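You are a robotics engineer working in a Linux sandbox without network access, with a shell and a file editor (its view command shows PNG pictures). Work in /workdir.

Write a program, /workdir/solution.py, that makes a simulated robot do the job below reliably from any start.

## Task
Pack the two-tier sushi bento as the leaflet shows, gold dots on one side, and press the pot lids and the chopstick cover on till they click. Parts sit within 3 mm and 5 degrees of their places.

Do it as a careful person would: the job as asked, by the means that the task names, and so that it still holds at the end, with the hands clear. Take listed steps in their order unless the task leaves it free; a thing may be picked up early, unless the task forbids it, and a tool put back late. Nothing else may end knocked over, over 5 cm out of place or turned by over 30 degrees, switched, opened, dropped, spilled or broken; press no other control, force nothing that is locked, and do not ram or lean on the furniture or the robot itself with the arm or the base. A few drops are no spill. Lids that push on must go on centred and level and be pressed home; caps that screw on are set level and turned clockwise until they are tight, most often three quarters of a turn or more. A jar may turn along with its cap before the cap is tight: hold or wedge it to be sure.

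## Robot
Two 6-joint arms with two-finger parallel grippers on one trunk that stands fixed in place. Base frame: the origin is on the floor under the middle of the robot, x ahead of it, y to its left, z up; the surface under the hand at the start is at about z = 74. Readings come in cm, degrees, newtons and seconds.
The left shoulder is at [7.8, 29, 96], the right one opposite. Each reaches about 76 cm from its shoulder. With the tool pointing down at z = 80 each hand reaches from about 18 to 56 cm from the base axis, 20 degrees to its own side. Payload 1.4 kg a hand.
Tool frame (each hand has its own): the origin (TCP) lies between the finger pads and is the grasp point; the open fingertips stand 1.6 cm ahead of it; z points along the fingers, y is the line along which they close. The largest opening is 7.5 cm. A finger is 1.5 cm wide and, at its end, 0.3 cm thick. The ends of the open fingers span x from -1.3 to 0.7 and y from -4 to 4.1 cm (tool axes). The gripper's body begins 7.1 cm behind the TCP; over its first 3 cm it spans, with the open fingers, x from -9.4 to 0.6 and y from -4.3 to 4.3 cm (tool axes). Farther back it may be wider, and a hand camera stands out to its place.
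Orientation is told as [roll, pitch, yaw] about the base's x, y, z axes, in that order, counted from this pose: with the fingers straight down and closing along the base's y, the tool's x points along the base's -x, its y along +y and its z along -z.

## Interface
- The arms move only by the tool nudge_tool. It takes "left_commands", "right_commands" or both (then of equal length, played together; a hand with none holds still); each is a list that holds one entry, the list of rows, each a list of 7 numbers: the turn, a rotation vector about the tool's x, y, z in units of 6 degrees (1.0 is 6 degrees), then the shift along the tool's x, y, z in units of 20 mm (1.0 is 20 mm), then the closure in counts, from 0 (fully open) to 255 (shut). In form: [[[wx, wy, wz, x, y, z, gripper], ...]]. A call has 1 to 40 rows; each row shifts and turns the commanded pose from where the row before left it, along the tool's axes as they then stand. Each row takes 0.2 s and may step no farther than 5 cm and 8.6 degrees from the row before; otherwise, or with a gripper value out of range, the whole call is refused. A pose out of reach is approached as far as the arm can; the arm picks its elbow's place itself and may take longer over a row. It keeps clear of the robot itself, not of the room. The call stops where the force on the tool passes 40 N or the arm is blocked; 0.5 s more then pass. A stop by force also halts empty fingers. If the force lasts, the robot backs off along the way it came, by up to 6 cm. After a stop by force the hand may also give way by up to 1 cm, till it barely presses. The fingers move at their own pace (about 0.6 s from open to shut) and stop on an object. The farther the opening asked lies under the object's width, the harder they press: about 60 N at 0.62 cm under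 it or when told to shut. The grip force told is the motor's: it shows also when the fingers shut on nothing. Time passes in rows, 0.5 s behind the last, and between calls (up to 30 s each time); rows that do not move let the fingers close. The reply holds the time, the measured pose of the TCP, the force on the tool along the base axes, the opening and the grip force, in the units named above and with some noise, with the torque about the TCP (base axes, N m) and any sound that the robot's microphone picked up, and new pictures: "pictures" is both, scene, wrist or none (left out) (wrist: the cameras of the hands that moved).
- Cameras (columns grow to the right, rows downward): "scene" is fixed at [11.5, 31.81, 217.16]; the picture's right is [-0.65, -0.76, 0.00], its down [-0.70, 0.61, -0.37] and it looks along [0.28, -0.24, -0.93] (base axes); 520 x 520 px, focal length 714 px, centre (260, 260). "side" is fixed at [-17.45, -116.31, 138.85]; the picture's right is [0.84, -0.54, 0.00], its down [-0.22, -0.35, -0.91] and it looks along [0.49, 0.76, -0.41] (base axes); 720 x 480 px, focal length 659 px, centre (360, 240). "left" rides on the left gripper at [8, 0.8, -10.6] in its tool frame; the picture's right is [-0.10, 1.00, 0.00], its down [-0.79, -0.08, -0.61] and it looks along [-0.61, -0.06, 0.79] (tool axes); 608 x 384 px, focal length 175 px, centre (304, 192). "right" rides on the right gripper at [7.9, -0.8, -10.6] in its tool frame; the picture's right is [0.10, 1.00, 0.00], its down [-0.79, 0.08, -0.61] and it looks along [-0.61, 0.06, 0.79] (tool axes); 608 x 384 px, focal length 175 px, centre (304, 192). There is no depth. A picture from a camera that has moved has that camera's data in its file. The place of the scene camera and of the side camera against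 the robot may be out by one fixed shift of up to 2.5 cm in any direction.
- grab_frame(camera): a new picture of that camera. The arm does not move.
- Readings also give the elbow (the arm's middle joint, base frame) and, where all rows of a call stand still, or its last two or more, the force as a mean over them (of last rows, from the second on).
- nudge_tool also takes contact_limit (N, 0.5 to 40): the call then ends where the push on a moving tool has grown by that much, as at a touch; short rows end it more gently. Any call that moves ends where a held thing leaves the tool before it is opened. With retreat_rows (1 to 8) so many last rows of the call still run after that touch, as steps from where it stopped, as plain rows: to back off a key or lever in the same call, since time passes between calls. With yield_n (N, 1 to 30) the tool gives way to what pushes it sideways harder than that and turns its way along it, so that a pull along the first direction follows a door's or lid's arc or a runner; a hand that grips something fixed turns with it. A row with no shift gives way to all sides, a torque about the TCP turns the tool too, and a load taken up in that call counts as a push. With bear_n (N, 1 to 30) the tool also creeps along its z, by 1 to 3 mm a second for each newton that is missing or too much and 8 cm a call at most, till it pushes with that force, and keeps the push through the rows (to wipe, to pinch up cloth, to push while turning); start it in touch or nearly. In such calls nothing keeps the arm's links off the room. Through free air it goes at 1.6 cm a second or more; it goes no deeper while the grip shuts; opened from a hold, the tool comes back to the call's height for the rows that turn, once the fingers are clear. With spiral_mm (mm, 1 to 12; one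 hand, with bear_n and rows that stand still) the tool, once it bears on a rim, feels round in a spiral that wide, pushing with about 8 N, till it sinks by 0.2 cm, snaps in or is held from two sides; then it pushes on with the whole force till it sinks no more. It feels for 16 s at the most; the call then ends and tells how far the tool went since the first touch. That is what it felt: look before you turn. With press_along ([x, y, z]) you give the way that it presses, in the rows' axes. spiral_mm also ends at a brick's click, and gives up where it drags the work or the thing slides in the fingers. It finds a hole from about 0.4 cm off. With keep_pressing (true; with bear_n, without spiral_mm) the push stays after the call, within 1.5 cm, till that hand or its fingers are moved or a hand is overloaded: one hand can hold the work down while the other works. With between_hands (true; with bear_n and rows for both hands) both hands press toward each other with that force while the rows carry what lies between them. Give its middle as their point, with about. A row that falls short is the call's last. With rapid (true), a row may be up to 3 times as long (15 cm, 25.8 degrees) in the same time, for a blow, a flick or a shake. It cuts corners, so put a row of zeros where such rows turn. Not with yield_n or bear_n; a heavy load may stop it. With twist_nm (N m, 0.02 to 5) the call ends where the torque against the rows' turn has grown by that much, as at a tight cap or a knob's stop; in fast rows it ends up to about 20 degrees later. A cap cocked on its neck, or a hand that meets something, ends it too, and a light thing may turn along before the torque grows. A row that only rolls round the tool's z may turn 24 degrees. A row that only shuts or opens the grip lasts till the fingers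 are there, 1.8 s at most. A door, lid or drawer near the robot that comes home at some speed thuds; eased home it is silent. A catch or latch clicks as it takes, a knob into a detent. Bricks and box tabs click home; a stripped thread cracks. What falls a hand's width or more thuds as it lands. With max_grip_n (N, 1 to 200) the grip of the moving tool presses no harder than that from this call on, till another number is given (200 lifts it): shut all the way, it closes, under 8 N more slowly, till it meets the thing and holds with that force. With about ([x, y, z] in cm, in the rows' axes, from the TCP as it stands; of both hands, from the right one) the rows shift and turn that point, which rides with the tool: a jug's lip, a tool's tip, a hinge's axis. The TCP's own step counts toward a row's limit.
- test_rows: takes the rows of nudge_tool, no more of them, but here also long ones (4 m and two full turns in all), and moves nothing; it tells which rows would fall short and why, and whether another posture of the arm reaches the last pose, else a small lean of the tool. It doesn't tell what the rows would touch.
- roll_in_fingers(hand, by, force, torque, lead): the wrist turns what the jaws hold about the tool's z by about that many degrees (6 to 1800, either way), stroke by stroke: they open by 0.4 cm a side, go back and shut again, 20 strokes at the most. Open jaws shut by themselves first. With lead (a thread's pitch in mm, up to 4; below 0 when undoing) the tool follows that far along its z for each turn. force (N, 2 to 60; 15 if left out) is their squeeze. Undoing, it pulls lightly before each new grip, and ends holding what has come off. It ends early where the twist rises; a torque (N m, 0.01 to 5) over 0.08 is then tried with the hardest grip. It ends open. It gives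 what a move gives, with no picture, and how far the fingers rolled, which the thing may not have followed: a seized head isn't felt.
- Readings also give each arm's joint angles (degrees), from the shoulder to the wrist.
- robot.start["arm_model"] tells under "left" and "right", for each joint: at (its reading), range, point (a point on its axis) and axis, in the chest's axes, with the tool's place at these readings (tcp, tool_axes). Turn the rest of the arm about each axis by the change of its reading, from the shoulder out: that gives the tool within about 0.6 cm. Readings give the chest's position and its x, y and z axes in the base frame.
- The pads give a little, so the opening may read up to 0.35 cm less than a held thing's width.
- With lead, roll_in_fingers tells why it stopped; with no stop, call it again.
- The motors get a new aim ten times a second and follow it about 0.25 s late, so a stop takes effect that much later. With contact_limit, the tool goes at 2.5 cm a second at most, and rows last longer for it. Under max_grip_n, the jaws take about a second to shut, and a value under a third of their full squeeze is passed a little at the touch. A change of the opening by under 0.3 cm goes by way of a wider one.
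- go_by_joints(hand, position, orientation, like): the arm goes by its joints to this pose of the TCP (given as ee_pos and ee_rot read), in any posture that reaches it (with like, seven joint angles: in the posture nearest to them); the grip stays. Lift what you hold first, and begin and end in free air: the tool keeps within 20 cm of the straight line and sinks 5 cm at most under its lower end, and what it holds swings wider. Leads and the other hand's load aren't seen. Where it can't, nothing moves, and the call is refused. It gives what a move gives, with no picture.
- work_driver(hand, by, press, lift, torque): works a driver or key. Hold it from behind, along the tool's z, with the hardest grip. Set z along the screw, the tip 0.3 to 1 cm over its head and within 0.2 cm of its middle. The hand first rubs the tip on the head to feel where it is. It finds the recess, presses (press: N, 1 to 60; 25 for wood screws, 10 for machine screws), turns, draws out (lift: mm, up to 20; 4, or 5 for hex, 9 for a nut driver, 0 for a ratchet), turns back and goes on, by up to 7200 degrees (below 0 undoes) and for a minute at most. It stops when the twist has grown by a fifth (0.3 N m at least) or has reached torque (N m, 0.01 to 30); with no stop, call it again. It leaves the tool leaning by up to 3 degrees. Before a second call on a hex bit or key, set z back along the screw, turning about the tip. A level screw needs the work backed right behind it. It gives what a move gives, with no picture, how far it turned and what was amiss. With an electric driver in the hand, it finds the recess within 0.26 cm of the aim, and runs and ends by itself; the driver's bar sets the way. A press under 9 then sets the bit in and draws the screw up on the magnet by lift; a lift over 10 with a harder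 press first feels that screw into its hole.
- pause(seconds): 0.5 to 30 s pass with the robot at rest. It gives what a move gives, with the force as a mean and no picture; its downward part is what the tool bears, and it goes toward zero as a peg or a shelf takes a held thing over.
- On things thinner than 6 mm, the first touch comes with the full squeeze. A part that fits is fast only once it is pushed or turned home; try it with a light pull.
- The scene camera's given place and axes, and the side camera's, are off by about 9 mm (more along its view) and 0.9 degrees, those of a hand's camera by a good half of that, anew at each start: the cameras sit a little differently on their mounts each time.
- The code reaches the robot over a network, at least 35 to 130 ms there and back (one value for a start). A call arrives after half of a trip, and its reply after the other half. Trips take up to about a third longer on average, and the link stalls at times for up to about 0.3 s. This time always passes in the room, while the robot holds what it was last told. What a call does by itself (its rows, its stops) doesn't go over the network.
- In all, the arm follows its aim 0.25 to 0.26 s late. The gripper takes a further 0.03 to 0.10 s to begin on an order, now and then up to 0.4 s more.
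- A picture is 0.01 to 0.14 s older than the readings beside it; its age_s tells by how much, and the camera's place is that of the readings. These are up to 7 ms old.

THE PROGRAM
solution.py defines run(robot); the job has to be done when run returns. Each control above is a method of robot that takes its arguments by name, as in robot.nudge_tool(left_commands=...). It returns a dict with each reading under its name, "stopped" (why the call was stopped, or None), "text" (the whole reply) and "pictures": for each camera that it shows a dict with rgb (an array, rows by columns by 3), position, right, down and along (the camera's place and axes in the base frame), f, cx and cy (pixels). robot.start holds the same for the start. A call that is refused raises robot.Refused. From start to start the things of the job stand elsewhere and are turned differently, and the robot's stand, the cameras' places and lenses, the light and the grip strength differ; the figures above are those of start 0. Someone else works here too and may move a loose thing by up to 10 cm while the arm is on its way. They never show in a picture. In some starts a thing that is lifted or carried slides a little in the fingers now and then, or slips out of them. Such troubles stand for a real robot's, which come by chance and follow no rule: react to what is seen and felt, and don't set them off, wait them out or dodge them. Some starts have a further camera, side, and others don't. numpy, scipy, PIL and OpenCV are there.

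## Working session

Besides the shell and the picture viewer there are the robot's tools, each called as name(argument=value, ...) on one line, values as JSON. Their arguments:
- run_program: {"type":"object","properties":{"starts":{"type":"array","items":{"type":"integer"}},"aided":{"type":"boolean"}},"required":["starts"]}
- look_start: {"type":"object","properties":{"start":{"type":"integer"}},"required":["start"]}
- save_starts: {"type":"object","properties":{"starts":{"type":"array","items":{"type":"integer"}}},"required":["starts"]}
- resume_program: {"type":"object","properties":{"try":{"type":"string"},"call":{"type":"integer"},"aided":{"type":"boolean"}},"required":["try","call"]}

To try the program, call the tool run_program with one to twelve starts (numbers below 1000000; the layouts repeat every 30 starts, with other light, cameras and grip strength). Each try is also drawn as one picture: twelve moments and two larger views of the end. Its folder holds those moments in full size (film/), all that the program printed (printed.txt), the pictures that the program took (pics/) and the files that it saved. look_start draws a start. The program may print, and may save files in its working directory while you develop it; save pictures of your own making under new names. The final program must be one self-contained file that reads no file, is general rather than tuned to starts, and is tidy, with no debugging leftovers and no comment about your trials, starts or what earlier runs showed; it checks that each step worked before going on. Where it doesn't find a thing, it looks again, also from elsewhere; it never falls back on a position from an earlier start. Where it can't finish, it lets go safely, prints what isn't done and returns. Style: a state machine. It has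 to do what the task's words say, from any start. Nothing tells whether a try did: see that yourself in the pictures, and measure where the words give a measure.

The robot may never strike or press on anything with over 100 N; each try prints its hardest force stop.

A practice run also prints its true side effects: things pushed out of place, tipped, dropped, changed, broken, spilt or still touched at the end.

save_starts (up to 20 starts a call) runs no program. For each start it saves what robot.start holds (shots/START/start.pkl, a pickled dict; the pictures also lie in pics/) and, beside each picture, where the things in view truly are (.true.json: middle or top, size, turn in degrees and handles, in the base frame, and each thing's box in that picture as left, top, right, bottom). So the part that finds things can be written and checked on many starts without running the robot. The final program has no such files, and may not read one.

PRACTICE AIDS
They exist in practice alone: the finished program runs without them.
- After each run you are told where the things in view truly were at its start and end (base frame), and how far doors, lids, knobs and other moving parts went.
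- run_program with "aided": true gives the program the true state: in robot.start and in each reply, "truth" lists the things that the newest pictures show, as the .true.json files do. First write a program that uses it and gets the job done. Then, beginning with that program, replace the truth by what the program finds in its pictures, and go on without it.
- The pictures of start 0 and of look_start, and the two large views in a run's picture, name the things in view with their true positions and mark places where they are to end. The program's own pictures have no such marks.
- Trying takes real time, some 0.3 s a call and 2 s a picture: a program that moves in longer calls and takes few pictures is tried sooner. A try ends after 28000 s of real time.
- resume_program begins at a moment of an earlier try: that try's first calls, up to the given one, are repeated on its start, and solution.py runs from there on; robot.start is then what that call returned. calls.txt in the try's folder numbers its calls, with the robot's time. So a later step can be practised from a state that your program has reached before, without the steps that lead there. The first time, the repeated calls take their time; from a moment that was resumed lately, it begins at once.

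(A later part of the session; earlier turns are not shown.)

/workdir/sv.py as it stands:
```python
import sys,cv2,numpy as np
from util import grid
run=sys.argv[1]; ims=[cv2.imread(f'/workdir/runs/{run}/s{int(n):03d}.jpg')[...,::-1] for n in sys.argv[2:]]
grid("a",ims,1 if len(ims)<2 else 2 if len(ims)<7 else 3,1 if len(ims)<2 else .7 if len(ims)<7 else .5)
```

```bash
cd /workdir && grep -v "match\|snap\|swing\|found" runs/013_start3/log.txt | cut -c1-150 | sed -n '1,140p' | awk '!/settle/ || NR>60'
```

```text
   0 STATE SURVEY 0 None real 0
  19 scores right [('black tier', np.float64(0.81)), ('lid', np.float64(0.48))]
  19     TRUTH black tier [-0.07 -0.   -0.  ] yaw 177.9 lean 0.0/0
  19     TRUTH black tier [-0.05  0.06 -0.  ] yaw 178.8 lean 0.0/0
  19     TRUTH black tier [-0.07  0.11 -0.  ] yaw 178.8 lean 0.0/0
  19     TRUTH black tier [-0.06  0.03 -0.  ] yaw 178.8 lean 0.0/0
  19     TRUTH black tier [ 0.07  0.03 -0.  ] yaw 179.2 lean 0.0/0
  19     TRUTH black tier [ 0.08  0.   -0.  ] yaw 179.2 lean 0.0/0
  19     TRUTH black tier [ 0.09 -0.01 -0.  ] yaw 179.2 lean 0.0/0
  19     TRUTH black tier [ 0.1   0.01 -0.  ] yaw 179.3 lean 0.0/0
  19 errors right [ 0.   -0.05  0.06 -0.3  -1.01  3.12  0.03 -0.    0.05  0.25 -0.02  0.03 -0.04 -0.15  0.04  0.08]
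  36 scores left [('black tier', np.float64(0.7))]
  36     TRUTH black tier [-0.01  0.15 -0.  ] yaw -179.7 lean 0.0/0
  36     TRUTH black tier [ 0.01  0.12 -0.  ] yaw 0.2 lean 0.0/0
  36     TRUTH black tier [ 0.05  0.01 -0.  ] yaw 0.2 lean 0.0/0
  36     TRUTH black tier [ 0.07 -0.01 -0.  ] yaw 0.1 lean 0.0/0
  36     TRUTH black tier [ 0.07 -0.02 -0.  ] yaw -0.0 lean 0.1/0
  36     TRUTH black tier [ 0.03 -0.01 -0.  ] yaw 0.2 lean 0.1/0
  36     TRUTH black tier [ 0.02 -0.01 -0.  ] yaw 0.2 lean 0.1/0
  36     TRUTH black tier [ 0.04 -0.   -0.  ] yaw 0.1 lean 0.1/0
  36 errors left [ 0.    0.01 -0.    3.94 -0.37  1.5   0.04  0.02  0.12 -0.12  0.02  0.04  0.05  0.08  0.07 -0.02]
  39     TRUTH black tier [-0.    0.04 -0.01] yaw 0.2 lean 0.1/0
  39 STATE CHOOSE 0 None real 54
  39 STATE LOCATE 0 divider real 54
  42     TRUTH divider [-0.38  0.31  0.  ] yaw 0.7 lean 2.4/0
  42 STATE PLAN 0 divider real 59
  42 move divider right 0.3 black tier [ -0.25   0.     2.94   0.   -24.87   0.  ]
  42 STATE APPROACH 0 divider real 59
  46     TRUTH divider [-0.38  0.34  0.02] yaw 0.6 lean 1.4/0
  50     TRUTH divider [-0.32  0.36  0.01] yaw 0.6 lean 1.0/0
  52 STATE GRASP 0 divider real 68
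  53     TRUTH divider [-0.32  0.36  0.  ] yaw 0.8 lean 0.6/0
  56 width 0.23 0.3 23.1
  58     TRUTH divider [-0.13  0.45 -0.07] yaw -0.3 lean 1.1/1
  58 in hand [-0.    0.05 -0.07  0.01 -2.01  0.05]
  58 STATE CARRY 0 divider real 74
  60 STATE SET_DOWN 0 divider real 78
  61     TRUTH divider [0.03 0.16 0.28] yaw -0.0 lean 0.4/1 rel [-0.01  0.04  0.3 ]
  61     TRUTH black tier [ 0.03  0.12 -0.02] yaw -0.2 lean 0.1/0
  61   align 5.80: 0.49 -0.05 0.5 [True, True] [-0.43  0.24  5.75  0.15 -0.44  0.15]
  69     TRUTH divider [-0.1   0.11  0.28] yaw -0.5 lean 0.3/1 rel [-0.13 -0.02  0.31]
  69     TRUTH black tier [ 0.03  0.14 -0.02] yaw -0.2 lean 0.1/0
  69   align 5.80: 0.17 -0.14 0.4 [True, True] [-0.14 -0.1   5.66 -0.06  0.2  -0.31]
  70     TRUTH divider [-0.12  0.12  0.29] yaw -0.5 lean 0.5/1 rel [-0.14 -0.03  0.32]
  70     TRUTH black tier [ 0.02  0.14 -0.02] yaw -0.1 lean 0.1/0
  70   align 3.40: 0.19 2.27 0.5 [True, True] [-0.16 -0.1   5.67 -0.07  0.41 -0.33]
  71   lower 5.10: 0.29 5.64 0.6 [-0.7, -0.7, 0.5] lead [ 0.    0.05 -0.23]
  72   lower 4.54: 0.01 4.62 0.1 [-0.1, 0.1, 0.1] lead [ 0.03  0.05 -0.3 ]
  73   lower 3.97: 0.09 3.89 0.1 [-1.7, -0.4, 0.4] lead [ 0.11  0.02 -0.22]
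  74   lower 3.40: 0.04 3.51 0.1 [0.4, -0.5, -0.6] lead [ 0.06  0.03 -0.33]
  74     settle [-0.08 -0.   -0.09  0.02  0.01 -0.09]
  75     settle [-0.02 -0.02  0.08  0.06  0.   -0.  ]
  76     TRUTH divider [-0.07  0.17  0.27] yaw -0.1 lean 0.2/1 rel [-0.09  0.02  0.29]
  76     TRUTH black tier [ 0.02  0.15 -0.02] yaw -0.1 lean 0.1/0
  76   align 3.40: 0.04 -0.06 0.2 [True, True] [-0.01 -0.04  3.34 -0.16  0.1  -0.06]
  77   lower 2.75: 0.04 2.72 0.3 [-0.1, -0.7, -0.1] lead [ 0.07  0.06 -0.23]
  78   lower 2.16: 0.04 2.13 0.0 [-0.4, -0.5, 0.8] lead [ 0.12  0.08 -0.2 ]
  79   lower 1.57: 0.08 1.57 0.2 [-1.1, -0.3, 0.1] lead [ 0.16  0.02 -0.2 ]
  80   lower 0.98: 0.05 0.99 0.2 [-0.2, -0.7, 0.6] lead [ 0.21 -0.   -0.2 ]
  81   lower 0.39: 0.05 0.46 0.1 [-1.9, 0.4, 1.3] lead [ 0.26 -0.03 -0.28]
  82   lower -0.20: 0.05 0.42 0.1 [-1.8, -1.1, 4.2] lead [ 0.26  0.03 -0.9 ]
  83   lower 0.11: 0.03 0.34 0.1 [-3.0, -0.6, 5.0] lead [ 0.29  0.05 -1.13]
  84   lower -0.20: 0.01 0.29 0.1 [-5.7, -0.7, 9.2] lead [ 0.29  0.04 -1.63]
  85     TRUTH divider [-0.06  0.14  0.26] yaw -0.1 lean 0.1/0 rel [-0.07 -0.01  0.29]
  85     TRUTH black tier [ 0.01  0.15 -0.03] yaw -0.1 lean 0.1/0
  85   seated? [ 0.01  0.02  0.34 -0.15 -0.08 -0.01]
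  87     TRUTH divider [-0.09  0.16  0.23] yaw 0.2 lean 0.8/1 rel [-0.09 -0.    0.26]
  87     TRUTH black tier [ 0.    0.16 -0.03] yaw 0.1 lean 0.1/0
  87   align 3.40: 0.13 -2.19 0.7 [True, True] [-0.13  0.02  1.21 -0.31  0.63  0.09]
  87     settle [ 0.91  0.01  1.99  0.26  0.63 -0.19]
  88     settle [-0.13 -0.04 -0.16  0.12 -0.04  0.11]
  89     settle [-0.12  0.   -0.15  0.12 -0.04  0.11]
  90     settle [-0.1   0.01 -0.12 -0.1  -0.15  0.03]
  91     settle [-0.09  0.05 -0.09 -0.17 -0.15 -0.14]
  92     settle [-0.    0.06 -0.01 -0.05 -0.16  0.15]
  93     TRUTH divider [-0.15  0.12  0.31] yaw -0.1 lean 0.6/1 rel [-0.07 -0.04  0.34]
  93     TRUTH black tier [-0.08  0.16 -0.03] yaw 0.1 lean 0.1/0
  93   align 3.40: 0.14 -0.01 0.6 [True, True] [-0.1   0.1   3.39  0.35 -0.47 -0.21]
  93     settle [ 0.11  0.08 -0.03 -0.25 -0.47  0.32]
  94     settle [-0.01  0.05 -0.08 -0.12 -0.02  0.25]
  95     TRUTH divider [-0.19  0.09  0.23] yaw 0.0 lean 0.2/1 rel [-0.11 -0.06  0.26]
  95     TRUTH black tier [-0.08  0.15 -0.03] yaw 0.2 lean 0.1/0
  95   align 3.40: 0.09 0.11 0.3 [True, True] [-0.05  0.08  3.51  0.17 -0.15 -0.19]
  95     settle [ 0.01  0.07 -0.13 -0.09 -0.15  0.24]
  96     settle [-0.   -0.02 -0.07 -0.09 -0.05 -0.02]
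  97     TRUTH divider [-0.19  0.09  0.28] yaw 0.3 lean 0.1/1 rel [-0.12 -0.06  0.31]
  97     TRUTH black tier [-0.07  0.15 -0.03] yaw 0.2 lean 0.1/0
  97   align 3.40: 0.05 0.06 0.2 [True, True] [-0.05 -0.02  3.46  0.01 -0.1   0.16]
  98   lower 2.94: 0.10 2.92 0.2 [-1.9, 0.1, -0.4] lead [ 0.3  -0.02 -0.18]
  99   lower 2.42: 0.04 2.38 0.1 [0.7, 0.8, 0.6] lead [ 0.34 -0.01 -0.14]
 100   lower 1.89: 0.06 1.93 0.2 [-0.5, 0.4, 0.8] lead [ 0.4  -0.02 -0.18]
 101   lower 1.37: 0.06 1.34 0.4 [0.4, -0.3, 0.6] lead [ 0.44 -0.01 -0.14]
 102   lower 0.85: 0.05 0.83 0.2 [-0.6, -0.6, 0.2] lead [ 0.49 -0.01 -0.12]
 103   lower 0.32: 0.07 0.46 0.2 [-1.6, 0.0, 2.1] lead [ 0.5   0.06 -0.26]
 104   lower -0.20: 0.05 0.36 0.2 [-3.3, -0.2, 5.7] lead [ 0.52  0.12 -0.82]
 105   lower -0.20: 0.04 0.36 0.2 [-4.6, -0.5, 6.9] lead [ 0.53  0.08 -1.38]
 106     TRUTH divider [-0.16  0.12  0.29] yaw 0.3 lean 0.2/0 rel [-0.12 -0.05  0.32]
 106     TRUTH black tier [-0.05  0.17 -0.03] yaw 0.2 lean 0.1/0
 106   seated? [-0.03 -0.02  0.37  0.01 -0.22  0.16]
 108     TRUTH divider [-0.2   0.15  0.27] yaw -0.0 lean 0.8/1 rel [-0.15 -0.02  0.3 ]
 108     TRUTH black tier [-0.05  0.16 -0.03] yaw 0.1 lean 0.1/0
 108   align 3.40: 0.09 -1.95 0.7 [True, True] [-0.09  0.01  1.45 -0.31  0.65 -0.17]
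 108     settle [0.76 0.   1.8  0.35 0.65 0.05]
 109     settle [-0.08  0.01 -0.01  0.21 -0.03  0.1 ]
 110     settle [-0.09 -0.01 -0.02  0.25 -0.03  0.19]
 111     settle [-0.16  0.04 -0.17 -0.24 -0.15 -0.11]
 112     settle [-0.08 -0.03 -0.03 -0.23 -0.35 -0.12]
 113     settle [-0.06  0.03 -0.08 -0.21 -0.16 -0.03]
 114     TRUTH divider [-0.27  0.1   0.32] yaw 0.2 lean 0.4/1 rel [-0.16 -0.06  0.35]
 114     TRUTH black tier [-0.11  0.16 -0.03] yaw 0.3 lean 0.1/0
 114   align 3.40: 0.13 0.11 0.5 [True, True] [-0.1   0.09  3.51  0.32 -0.3  -0.13]
 114     settle [ 0.06  0.07 -0.14 -0.25 -0.31  0.24]
 115     settle [ 0.   -0.02 -0.13 -0.21 -0.41  0.33]
 116     settle [-0.03  0.04 -0.06  0.04  0.24  0.08]
 117     TRUTH divider [-0.21  0.18  0.28] yaw 0.3 lean 0.2/1 rel [-0.12  0.03  0.31]
 117     TRUTH black tier [-0.09  0.16 -0.03] yaw 0.4 lean 0.1/0
 117   align 3.40: 0.09 0.06 0.2 [True, True] [-0.07  0.06  3.46 -0.01  0.12 -0.08]
 118   lower 2.94: 0.07 3.21 0.3 [0.2, -0.6, 0.1] lead [ 0.39 -0.   -0.26]
 119   lower 2.41: 0.05 2.32 0.3 [-0.1, 0.2, 0.8] lead [ 0.45 -0.   -0.16]
 120   lower 1.89: 0.10 1.93 0.2 [-0.6, 0.3, 0.0] lead [ 0.48  0.08 -0.2 ]
 121   lower 1.37: 0.06 1.32 0.4 [-0.2, -0.8, 0.6] lead [ 0.52  0.07 -0.14]
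 122   lower 0.85: 0.05 0.82 0.1 [0.2, -0.9, 0.3] lead [ 0.57  0.04 -0.11]
```

```bash
cd /workdir && grep -v "swing\|found" runs/013_start10/log.txt | cut -c1-150 | grep -A100 "errors right" | grep -v "  19 " | tail -42
```

```text
  36     TRUTH black tier [ 2.35  1.99 -0.  ] yaw -179.3 lean 0.0/0
  36     match black tier 124 0.47 chi 3 blur 5.6 [-0.14  0.51 -0.13  0.24 -0.33  0.77]
  36   snap 12 ['black tier'] [False]
  36     TRUTH black tier [ 2.35  1.99 -0.  ] yaw -179.3 lean 0.0/0
  36     match black tier 79 0.63 chi 21 blur 5.5 [ 0.2   2.27  1.63  2.36  2.13 -1.8 ]
  36   snap 13 ['black tier'] [True]
  36     TRUTH black tier [ 2.16  2.13 -0.  ] yaw -179.1 lean 0.0/0
  36     match black tier 84 0.64 chi 3 blur 4.9 [ 0.27 -0.67  0.12 -0.5  -0.1   0.9 ]
  36   snap 14 ['black tier'] [True]
  36     TRUTH black tier [ 2.18  2.11 -0.  ] yaw -179.1 lean 0.0/0
  36     match black tier 121 0.60 chi 30 blur 4.3 [-0.75 -1.47 -0.54 -2.32 -2.03  3.93]
  36   snap 15 ['black tier'] [False]
  36     TRUTH black tier [ 2.18  2.11 -0.  ] yaw -179.1 lean 0.0/0
  36     match black tier 115 0.41 chi 26 blur 4.7 [-2.15 -0.75 -0.62  0.61  1.9  -1.17]
  36   snap 16 ['black tier'] [False]
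  36     TRUTH black tier [ 2.18  2.11 -0.  ] yaw -179.1 lean 0.0/0
  36     match black tier 84 0.64 chi 2 blur 4.4 [ 0.27 -0.15  0.24 -0.63 -0.37  0.32]
  36   snap 17 ['black tier'] [True]
  36     TRUTH black tier [ 2.13  2.12 -0.  ] yaw -179.0 lean 0.0/0
  36 errors left [ 0.01  0.27  0.14 -0.74  3.65 -0.02  0.13 -0.03 -0.2  -0.9  -0.12  0.04  0.02 -0.01 -0.08  0.21]
  39     match black tier 157 0.00 chi 0 blur 2.1 [ 0.01  0.   -0.    0.   -0.    0.01]
  39     match black tier 158 0.01 chi 1 blur 3.9 [ 0.46 -0.08 -0.02  0.02 -0.06  0.31]
  39     match black tier 129 0.88 chi 4 blur 12.3 [-2.    2.34  0.02 -0.03 -0.16  0.28]
  39     match lid 23 1.00 chi 1 blur 1.8 [ 0.04 -0.    0.01 -0.03  0.01  0.47]
  39     match red tier 41 0.80 chi 1 blur 1.4 [-0.1  -0.07  0.12 -0.1   0.24  0.07]
  39     match chopstick cover 29 1.00 chi 0 blur 1.2 [ 0.01  0.01 -0.    0.01  0.02  0.08]
  39     match chopstick 0 0.00 chi 0 blur 8.8 [0. 0. 0. 0. 0. 0.]
  39   snap 18 ['black tier'] [True]
  39     TRUTH black tier [-0.19  0.06 -0.  ] yaw -179.1 lean 0.1/0
  39 STATE CHOOSE 0 None real 52
  39 STATE LOCATE 0 divider real 52
  42     match divider 95 0.78 chi 5 blur 10.1 [ 0.64 -1.9  -0.27 -0.9  -1.13 -0.75]
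  42     match divider 91 0.59 chi 7 blur 9.2 [-0.41 -1.66 -0.02 -3.55 -0.27 -2.19]
  42     match divider 83 0.73 chi 7 blur 8.7 [ 0.53 -1.67  0.09 -0.26 -3.43 -1.21]
  42     match chopstick 73 0.36 chi 4 blur 7.3 [ 1.68  1.1  -0.03  0.07 -0.02  2.86]
  42   snap 19 ['divider'] [True]
  42     TRUTH divider [1.11 0.61 0.01] yaw 0.2 lean 0.5/0
  42 STATE PLAN 0 divider real 56
  44 TROUBLE the divider is out of reach
  44 STATE RECOVER 0 divider real 58
  44 STATE FINISH 0 divider real 58
  44 real time 58.056296586990356 cpu 11.647131738
```

```bash
cd /workdir && grep "^  \(42\|46\|50\|53\|58\|61\) " runs/013_start3/log.txt | grep -v "settle" | cut -c1-130; python3 sv.py 013_start3 19 20 22 23; grep "TRUTH black" runs/013_start10/log.txt | head -10 | cut -c1-60
```

```text
  42     match divider 94 0.95 chi 3 blur 9.5 [ 0.04 -0.1  -0.16 -2.55 -0.45  0.79]
  42     match divider 86 0.76 chi 1 blur 8.5 [ 0.11 -0.11  0.17  0.61 -0.48  0.64]
  42     match divider 94 0.97 chi 1 blur 8.9 [ 0.53  0.    0.12  0.41 -0.63  0.7 ]
  42   snap 19 ['divider'] [True]
  42     TRUTH divider [-0.38  0.31  0.  ] yaw 0.7 lean 2.4/0
  42 STATE PLAN 0 divider real 59
  42 move divider right 0.3 black tier [ -0.25   0.     2.94   0.   -24.87   0.  ]
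  42 STATE APPROACH 0 divider real 59
  46     match divider 87 0.91 chi 2 blur 6.0 [ 0.26  0.25  0.31  0.94 -0.56  0.01]
  46     match divider 88 0.73 chi 3 blur 2.0 [-0.14 -0.02  0.2  -0.85 -0.74  0.53]
  46     match divider 88 0.98 chi 4 blur 1.0 [-0.02  0.05 -0.03 -0.25 -0.38  0.22]
  46     match avocado maki 0 0.00 chi 0 blur 14.0 [0. 0. 0. 0. 0. 0.]
  46     match rice ball 39 0.65 chi 1 blur 9.0 [-0.52  0.27  0.08 -0.72 -0.74  4.9 ]
  46   snap 20 ['divider'] [True]
  46     TRUTH divider [-0.38  0.34  0.02] yaw 0.6 lean 1.4/0
  50     match divider 91 0.91 chi 1 blur 2.8 [ 0.06  0.01  0.07  0.48 -0.24 -0.08]
  50     match divider 91 0.77 chi 0 blur 1.1 [-0.01  0.02  0.04 -0.08 -0.02  0.05]
  50     match divider 91 0.95 chi 2 blur 0.8 [-0.01  0.04  0.01  0.02 -0.09  0.07]
  50     match avocado maki 0 0.00 chi 0 blur 14.6 [0. 0. 0. 0. 0. 0.]
  50     match rice ball 30 0.62 chi 0 blur 2.2 [0.08 0.04 0.06 0.05 0.   0.03]
  50   snap 21 ['divider'] [True]
  50     TRUTH divider [-0.32  0.36  0.01] yaw 0.6 lean 1.0/0
  53     match divider 94 0.73 chi 2 blur 3.2 [-0.05 -0.11 -0.06  0.45  0.22  0.11]
  53     match divider 98 0.69 chi 2 blur 1.1 [-0.09 -0.03  0.11  0.01  0.26 -0.05]
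  53     match divider 80 0.94 chi 0 blur 0.7 [ 0.    0.01 -0.   -0.03  0.03 -0.03]
  53     match avocado maki 7 0.14 chi 0 blur 19.5 [ 0.02 -0.15 -0.    0.34  0.04 -0.  ]
  53     match rice ball 11 0.21 chi 0 blur 2.1 [ 0.01  0.01  0.01  0.02 -0.02 -0.01]
  53   snap 22 ['divider'] [True]
  53     TRUTH divider [-0.32  0.36  0.  ] yaw 0.8 lean 0.6/0
  58     match divider 44 0.89 chi 1 blur 3.2 [ 0.1   0.05  0.   -0.01 -1.75 -0.05]
  58     match divider 95 0.72 chi 0 blur 2.6 [-0.05  0.    0.02  0.04 -0.02 -0.03]
  58     match divider 94 0.95 chi 1 blur 0.8 [-0.03  0.04  0.04 -0.03 -0.02  0.01]
  58     match avocado maki 6 0.00 chi 0 blur 16.9 [0. 0. 0. 0. 0. 0.]
  58     match rice ball 22 0.50 chi 2 blur 2.1 [ 0.11  0.09  0.13  0.19 -0.21 -0.03]
  58   snap 23 ['divider'] [True]
  58     TRUTH divider [-0.13  0.45 -0.07] yaw -0.3 lean 1.1/1
  58 in hand [-0.    0.05 -0.07  0.01 -2.01  0.05]
  58 STATE CARRY 0 divider real 74
  61     match divider 46 0.95 chi 4 blur 1.8 [-0.08 -0.06 -0.01 -0.05 -1.18 -0.16]
  61     match black tier 132 0.97 chi 1 blur 2.7 [ 0.13  0.12  0.01  0.28 -0.11 -0.01]
  61     match red tier 54 0.80 chi 3 blur 1.0 [-0.22  0.13  0.15  0.02  0.27 -0.22]
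  61     match chopstick cover 32 0.97 chi 0 blur 0.6 [-0.01 -0.04  0.02 -0.04  0.01  0.02]
  61     match chopstick 0 0.00 chi 0 blur 11.5 [0. 0. 0. 0. 0. 0.]
  61     match chopstick 0 0.00 chi 0 blur 11.8 [0. 0. 0. 0. 0. 0.]
  61   snap 24 ['divider', 'black tier'] [True, True]
  61     TRUTH divider [0.03 0.16 0.28] yaw -0.0 lean 0.4/1 rel [-0.01  0.04  0.3 ]
  61     TRUTH black tier [ 0.03  0.12 -0.02] yaw -0.2 lean 0.1/0
  61   align 5.80: 0.49 -0.05 0.5 [True, True] [-0.43  0.24  5.75  0.15 -0.44  0.15]
  19     TRUTH black tier [ 2.44  2.   -0.  ] yaw 179.6 lean
  19     TRUTH black tier [ 2.5   2.04 -0.  ] yaw 180.0 lean
  19     TRUTH black tier [ 2.46  2.02 -0.  ] yaw -179.5 lea
  19     TRUTH black tier [ 2.46  2.02 -0.  ] yaw -179.5 lea
  19     TRUTH black tier [ 2.46  2.02 -0.  ] yaw -179.5 lea
  19     TRUTH black tier [ 2.46  2.02 -0.  ] yaw -179.5 lea
  19     TRUTH black tier [ 2.46  2.02 -0.  ] yaw -179.5 lea
  19     TRUTH black tier [ 2.46  2.02 -0.  ] yaw -179.5 lea
  36     TRUTH black tier [ 2.45  2.06 -0.  ] yaw -179.3 lea
  36     TRUTH black tier [ 2.35  1.99 -0.  ] yaw -179.3 lea
```

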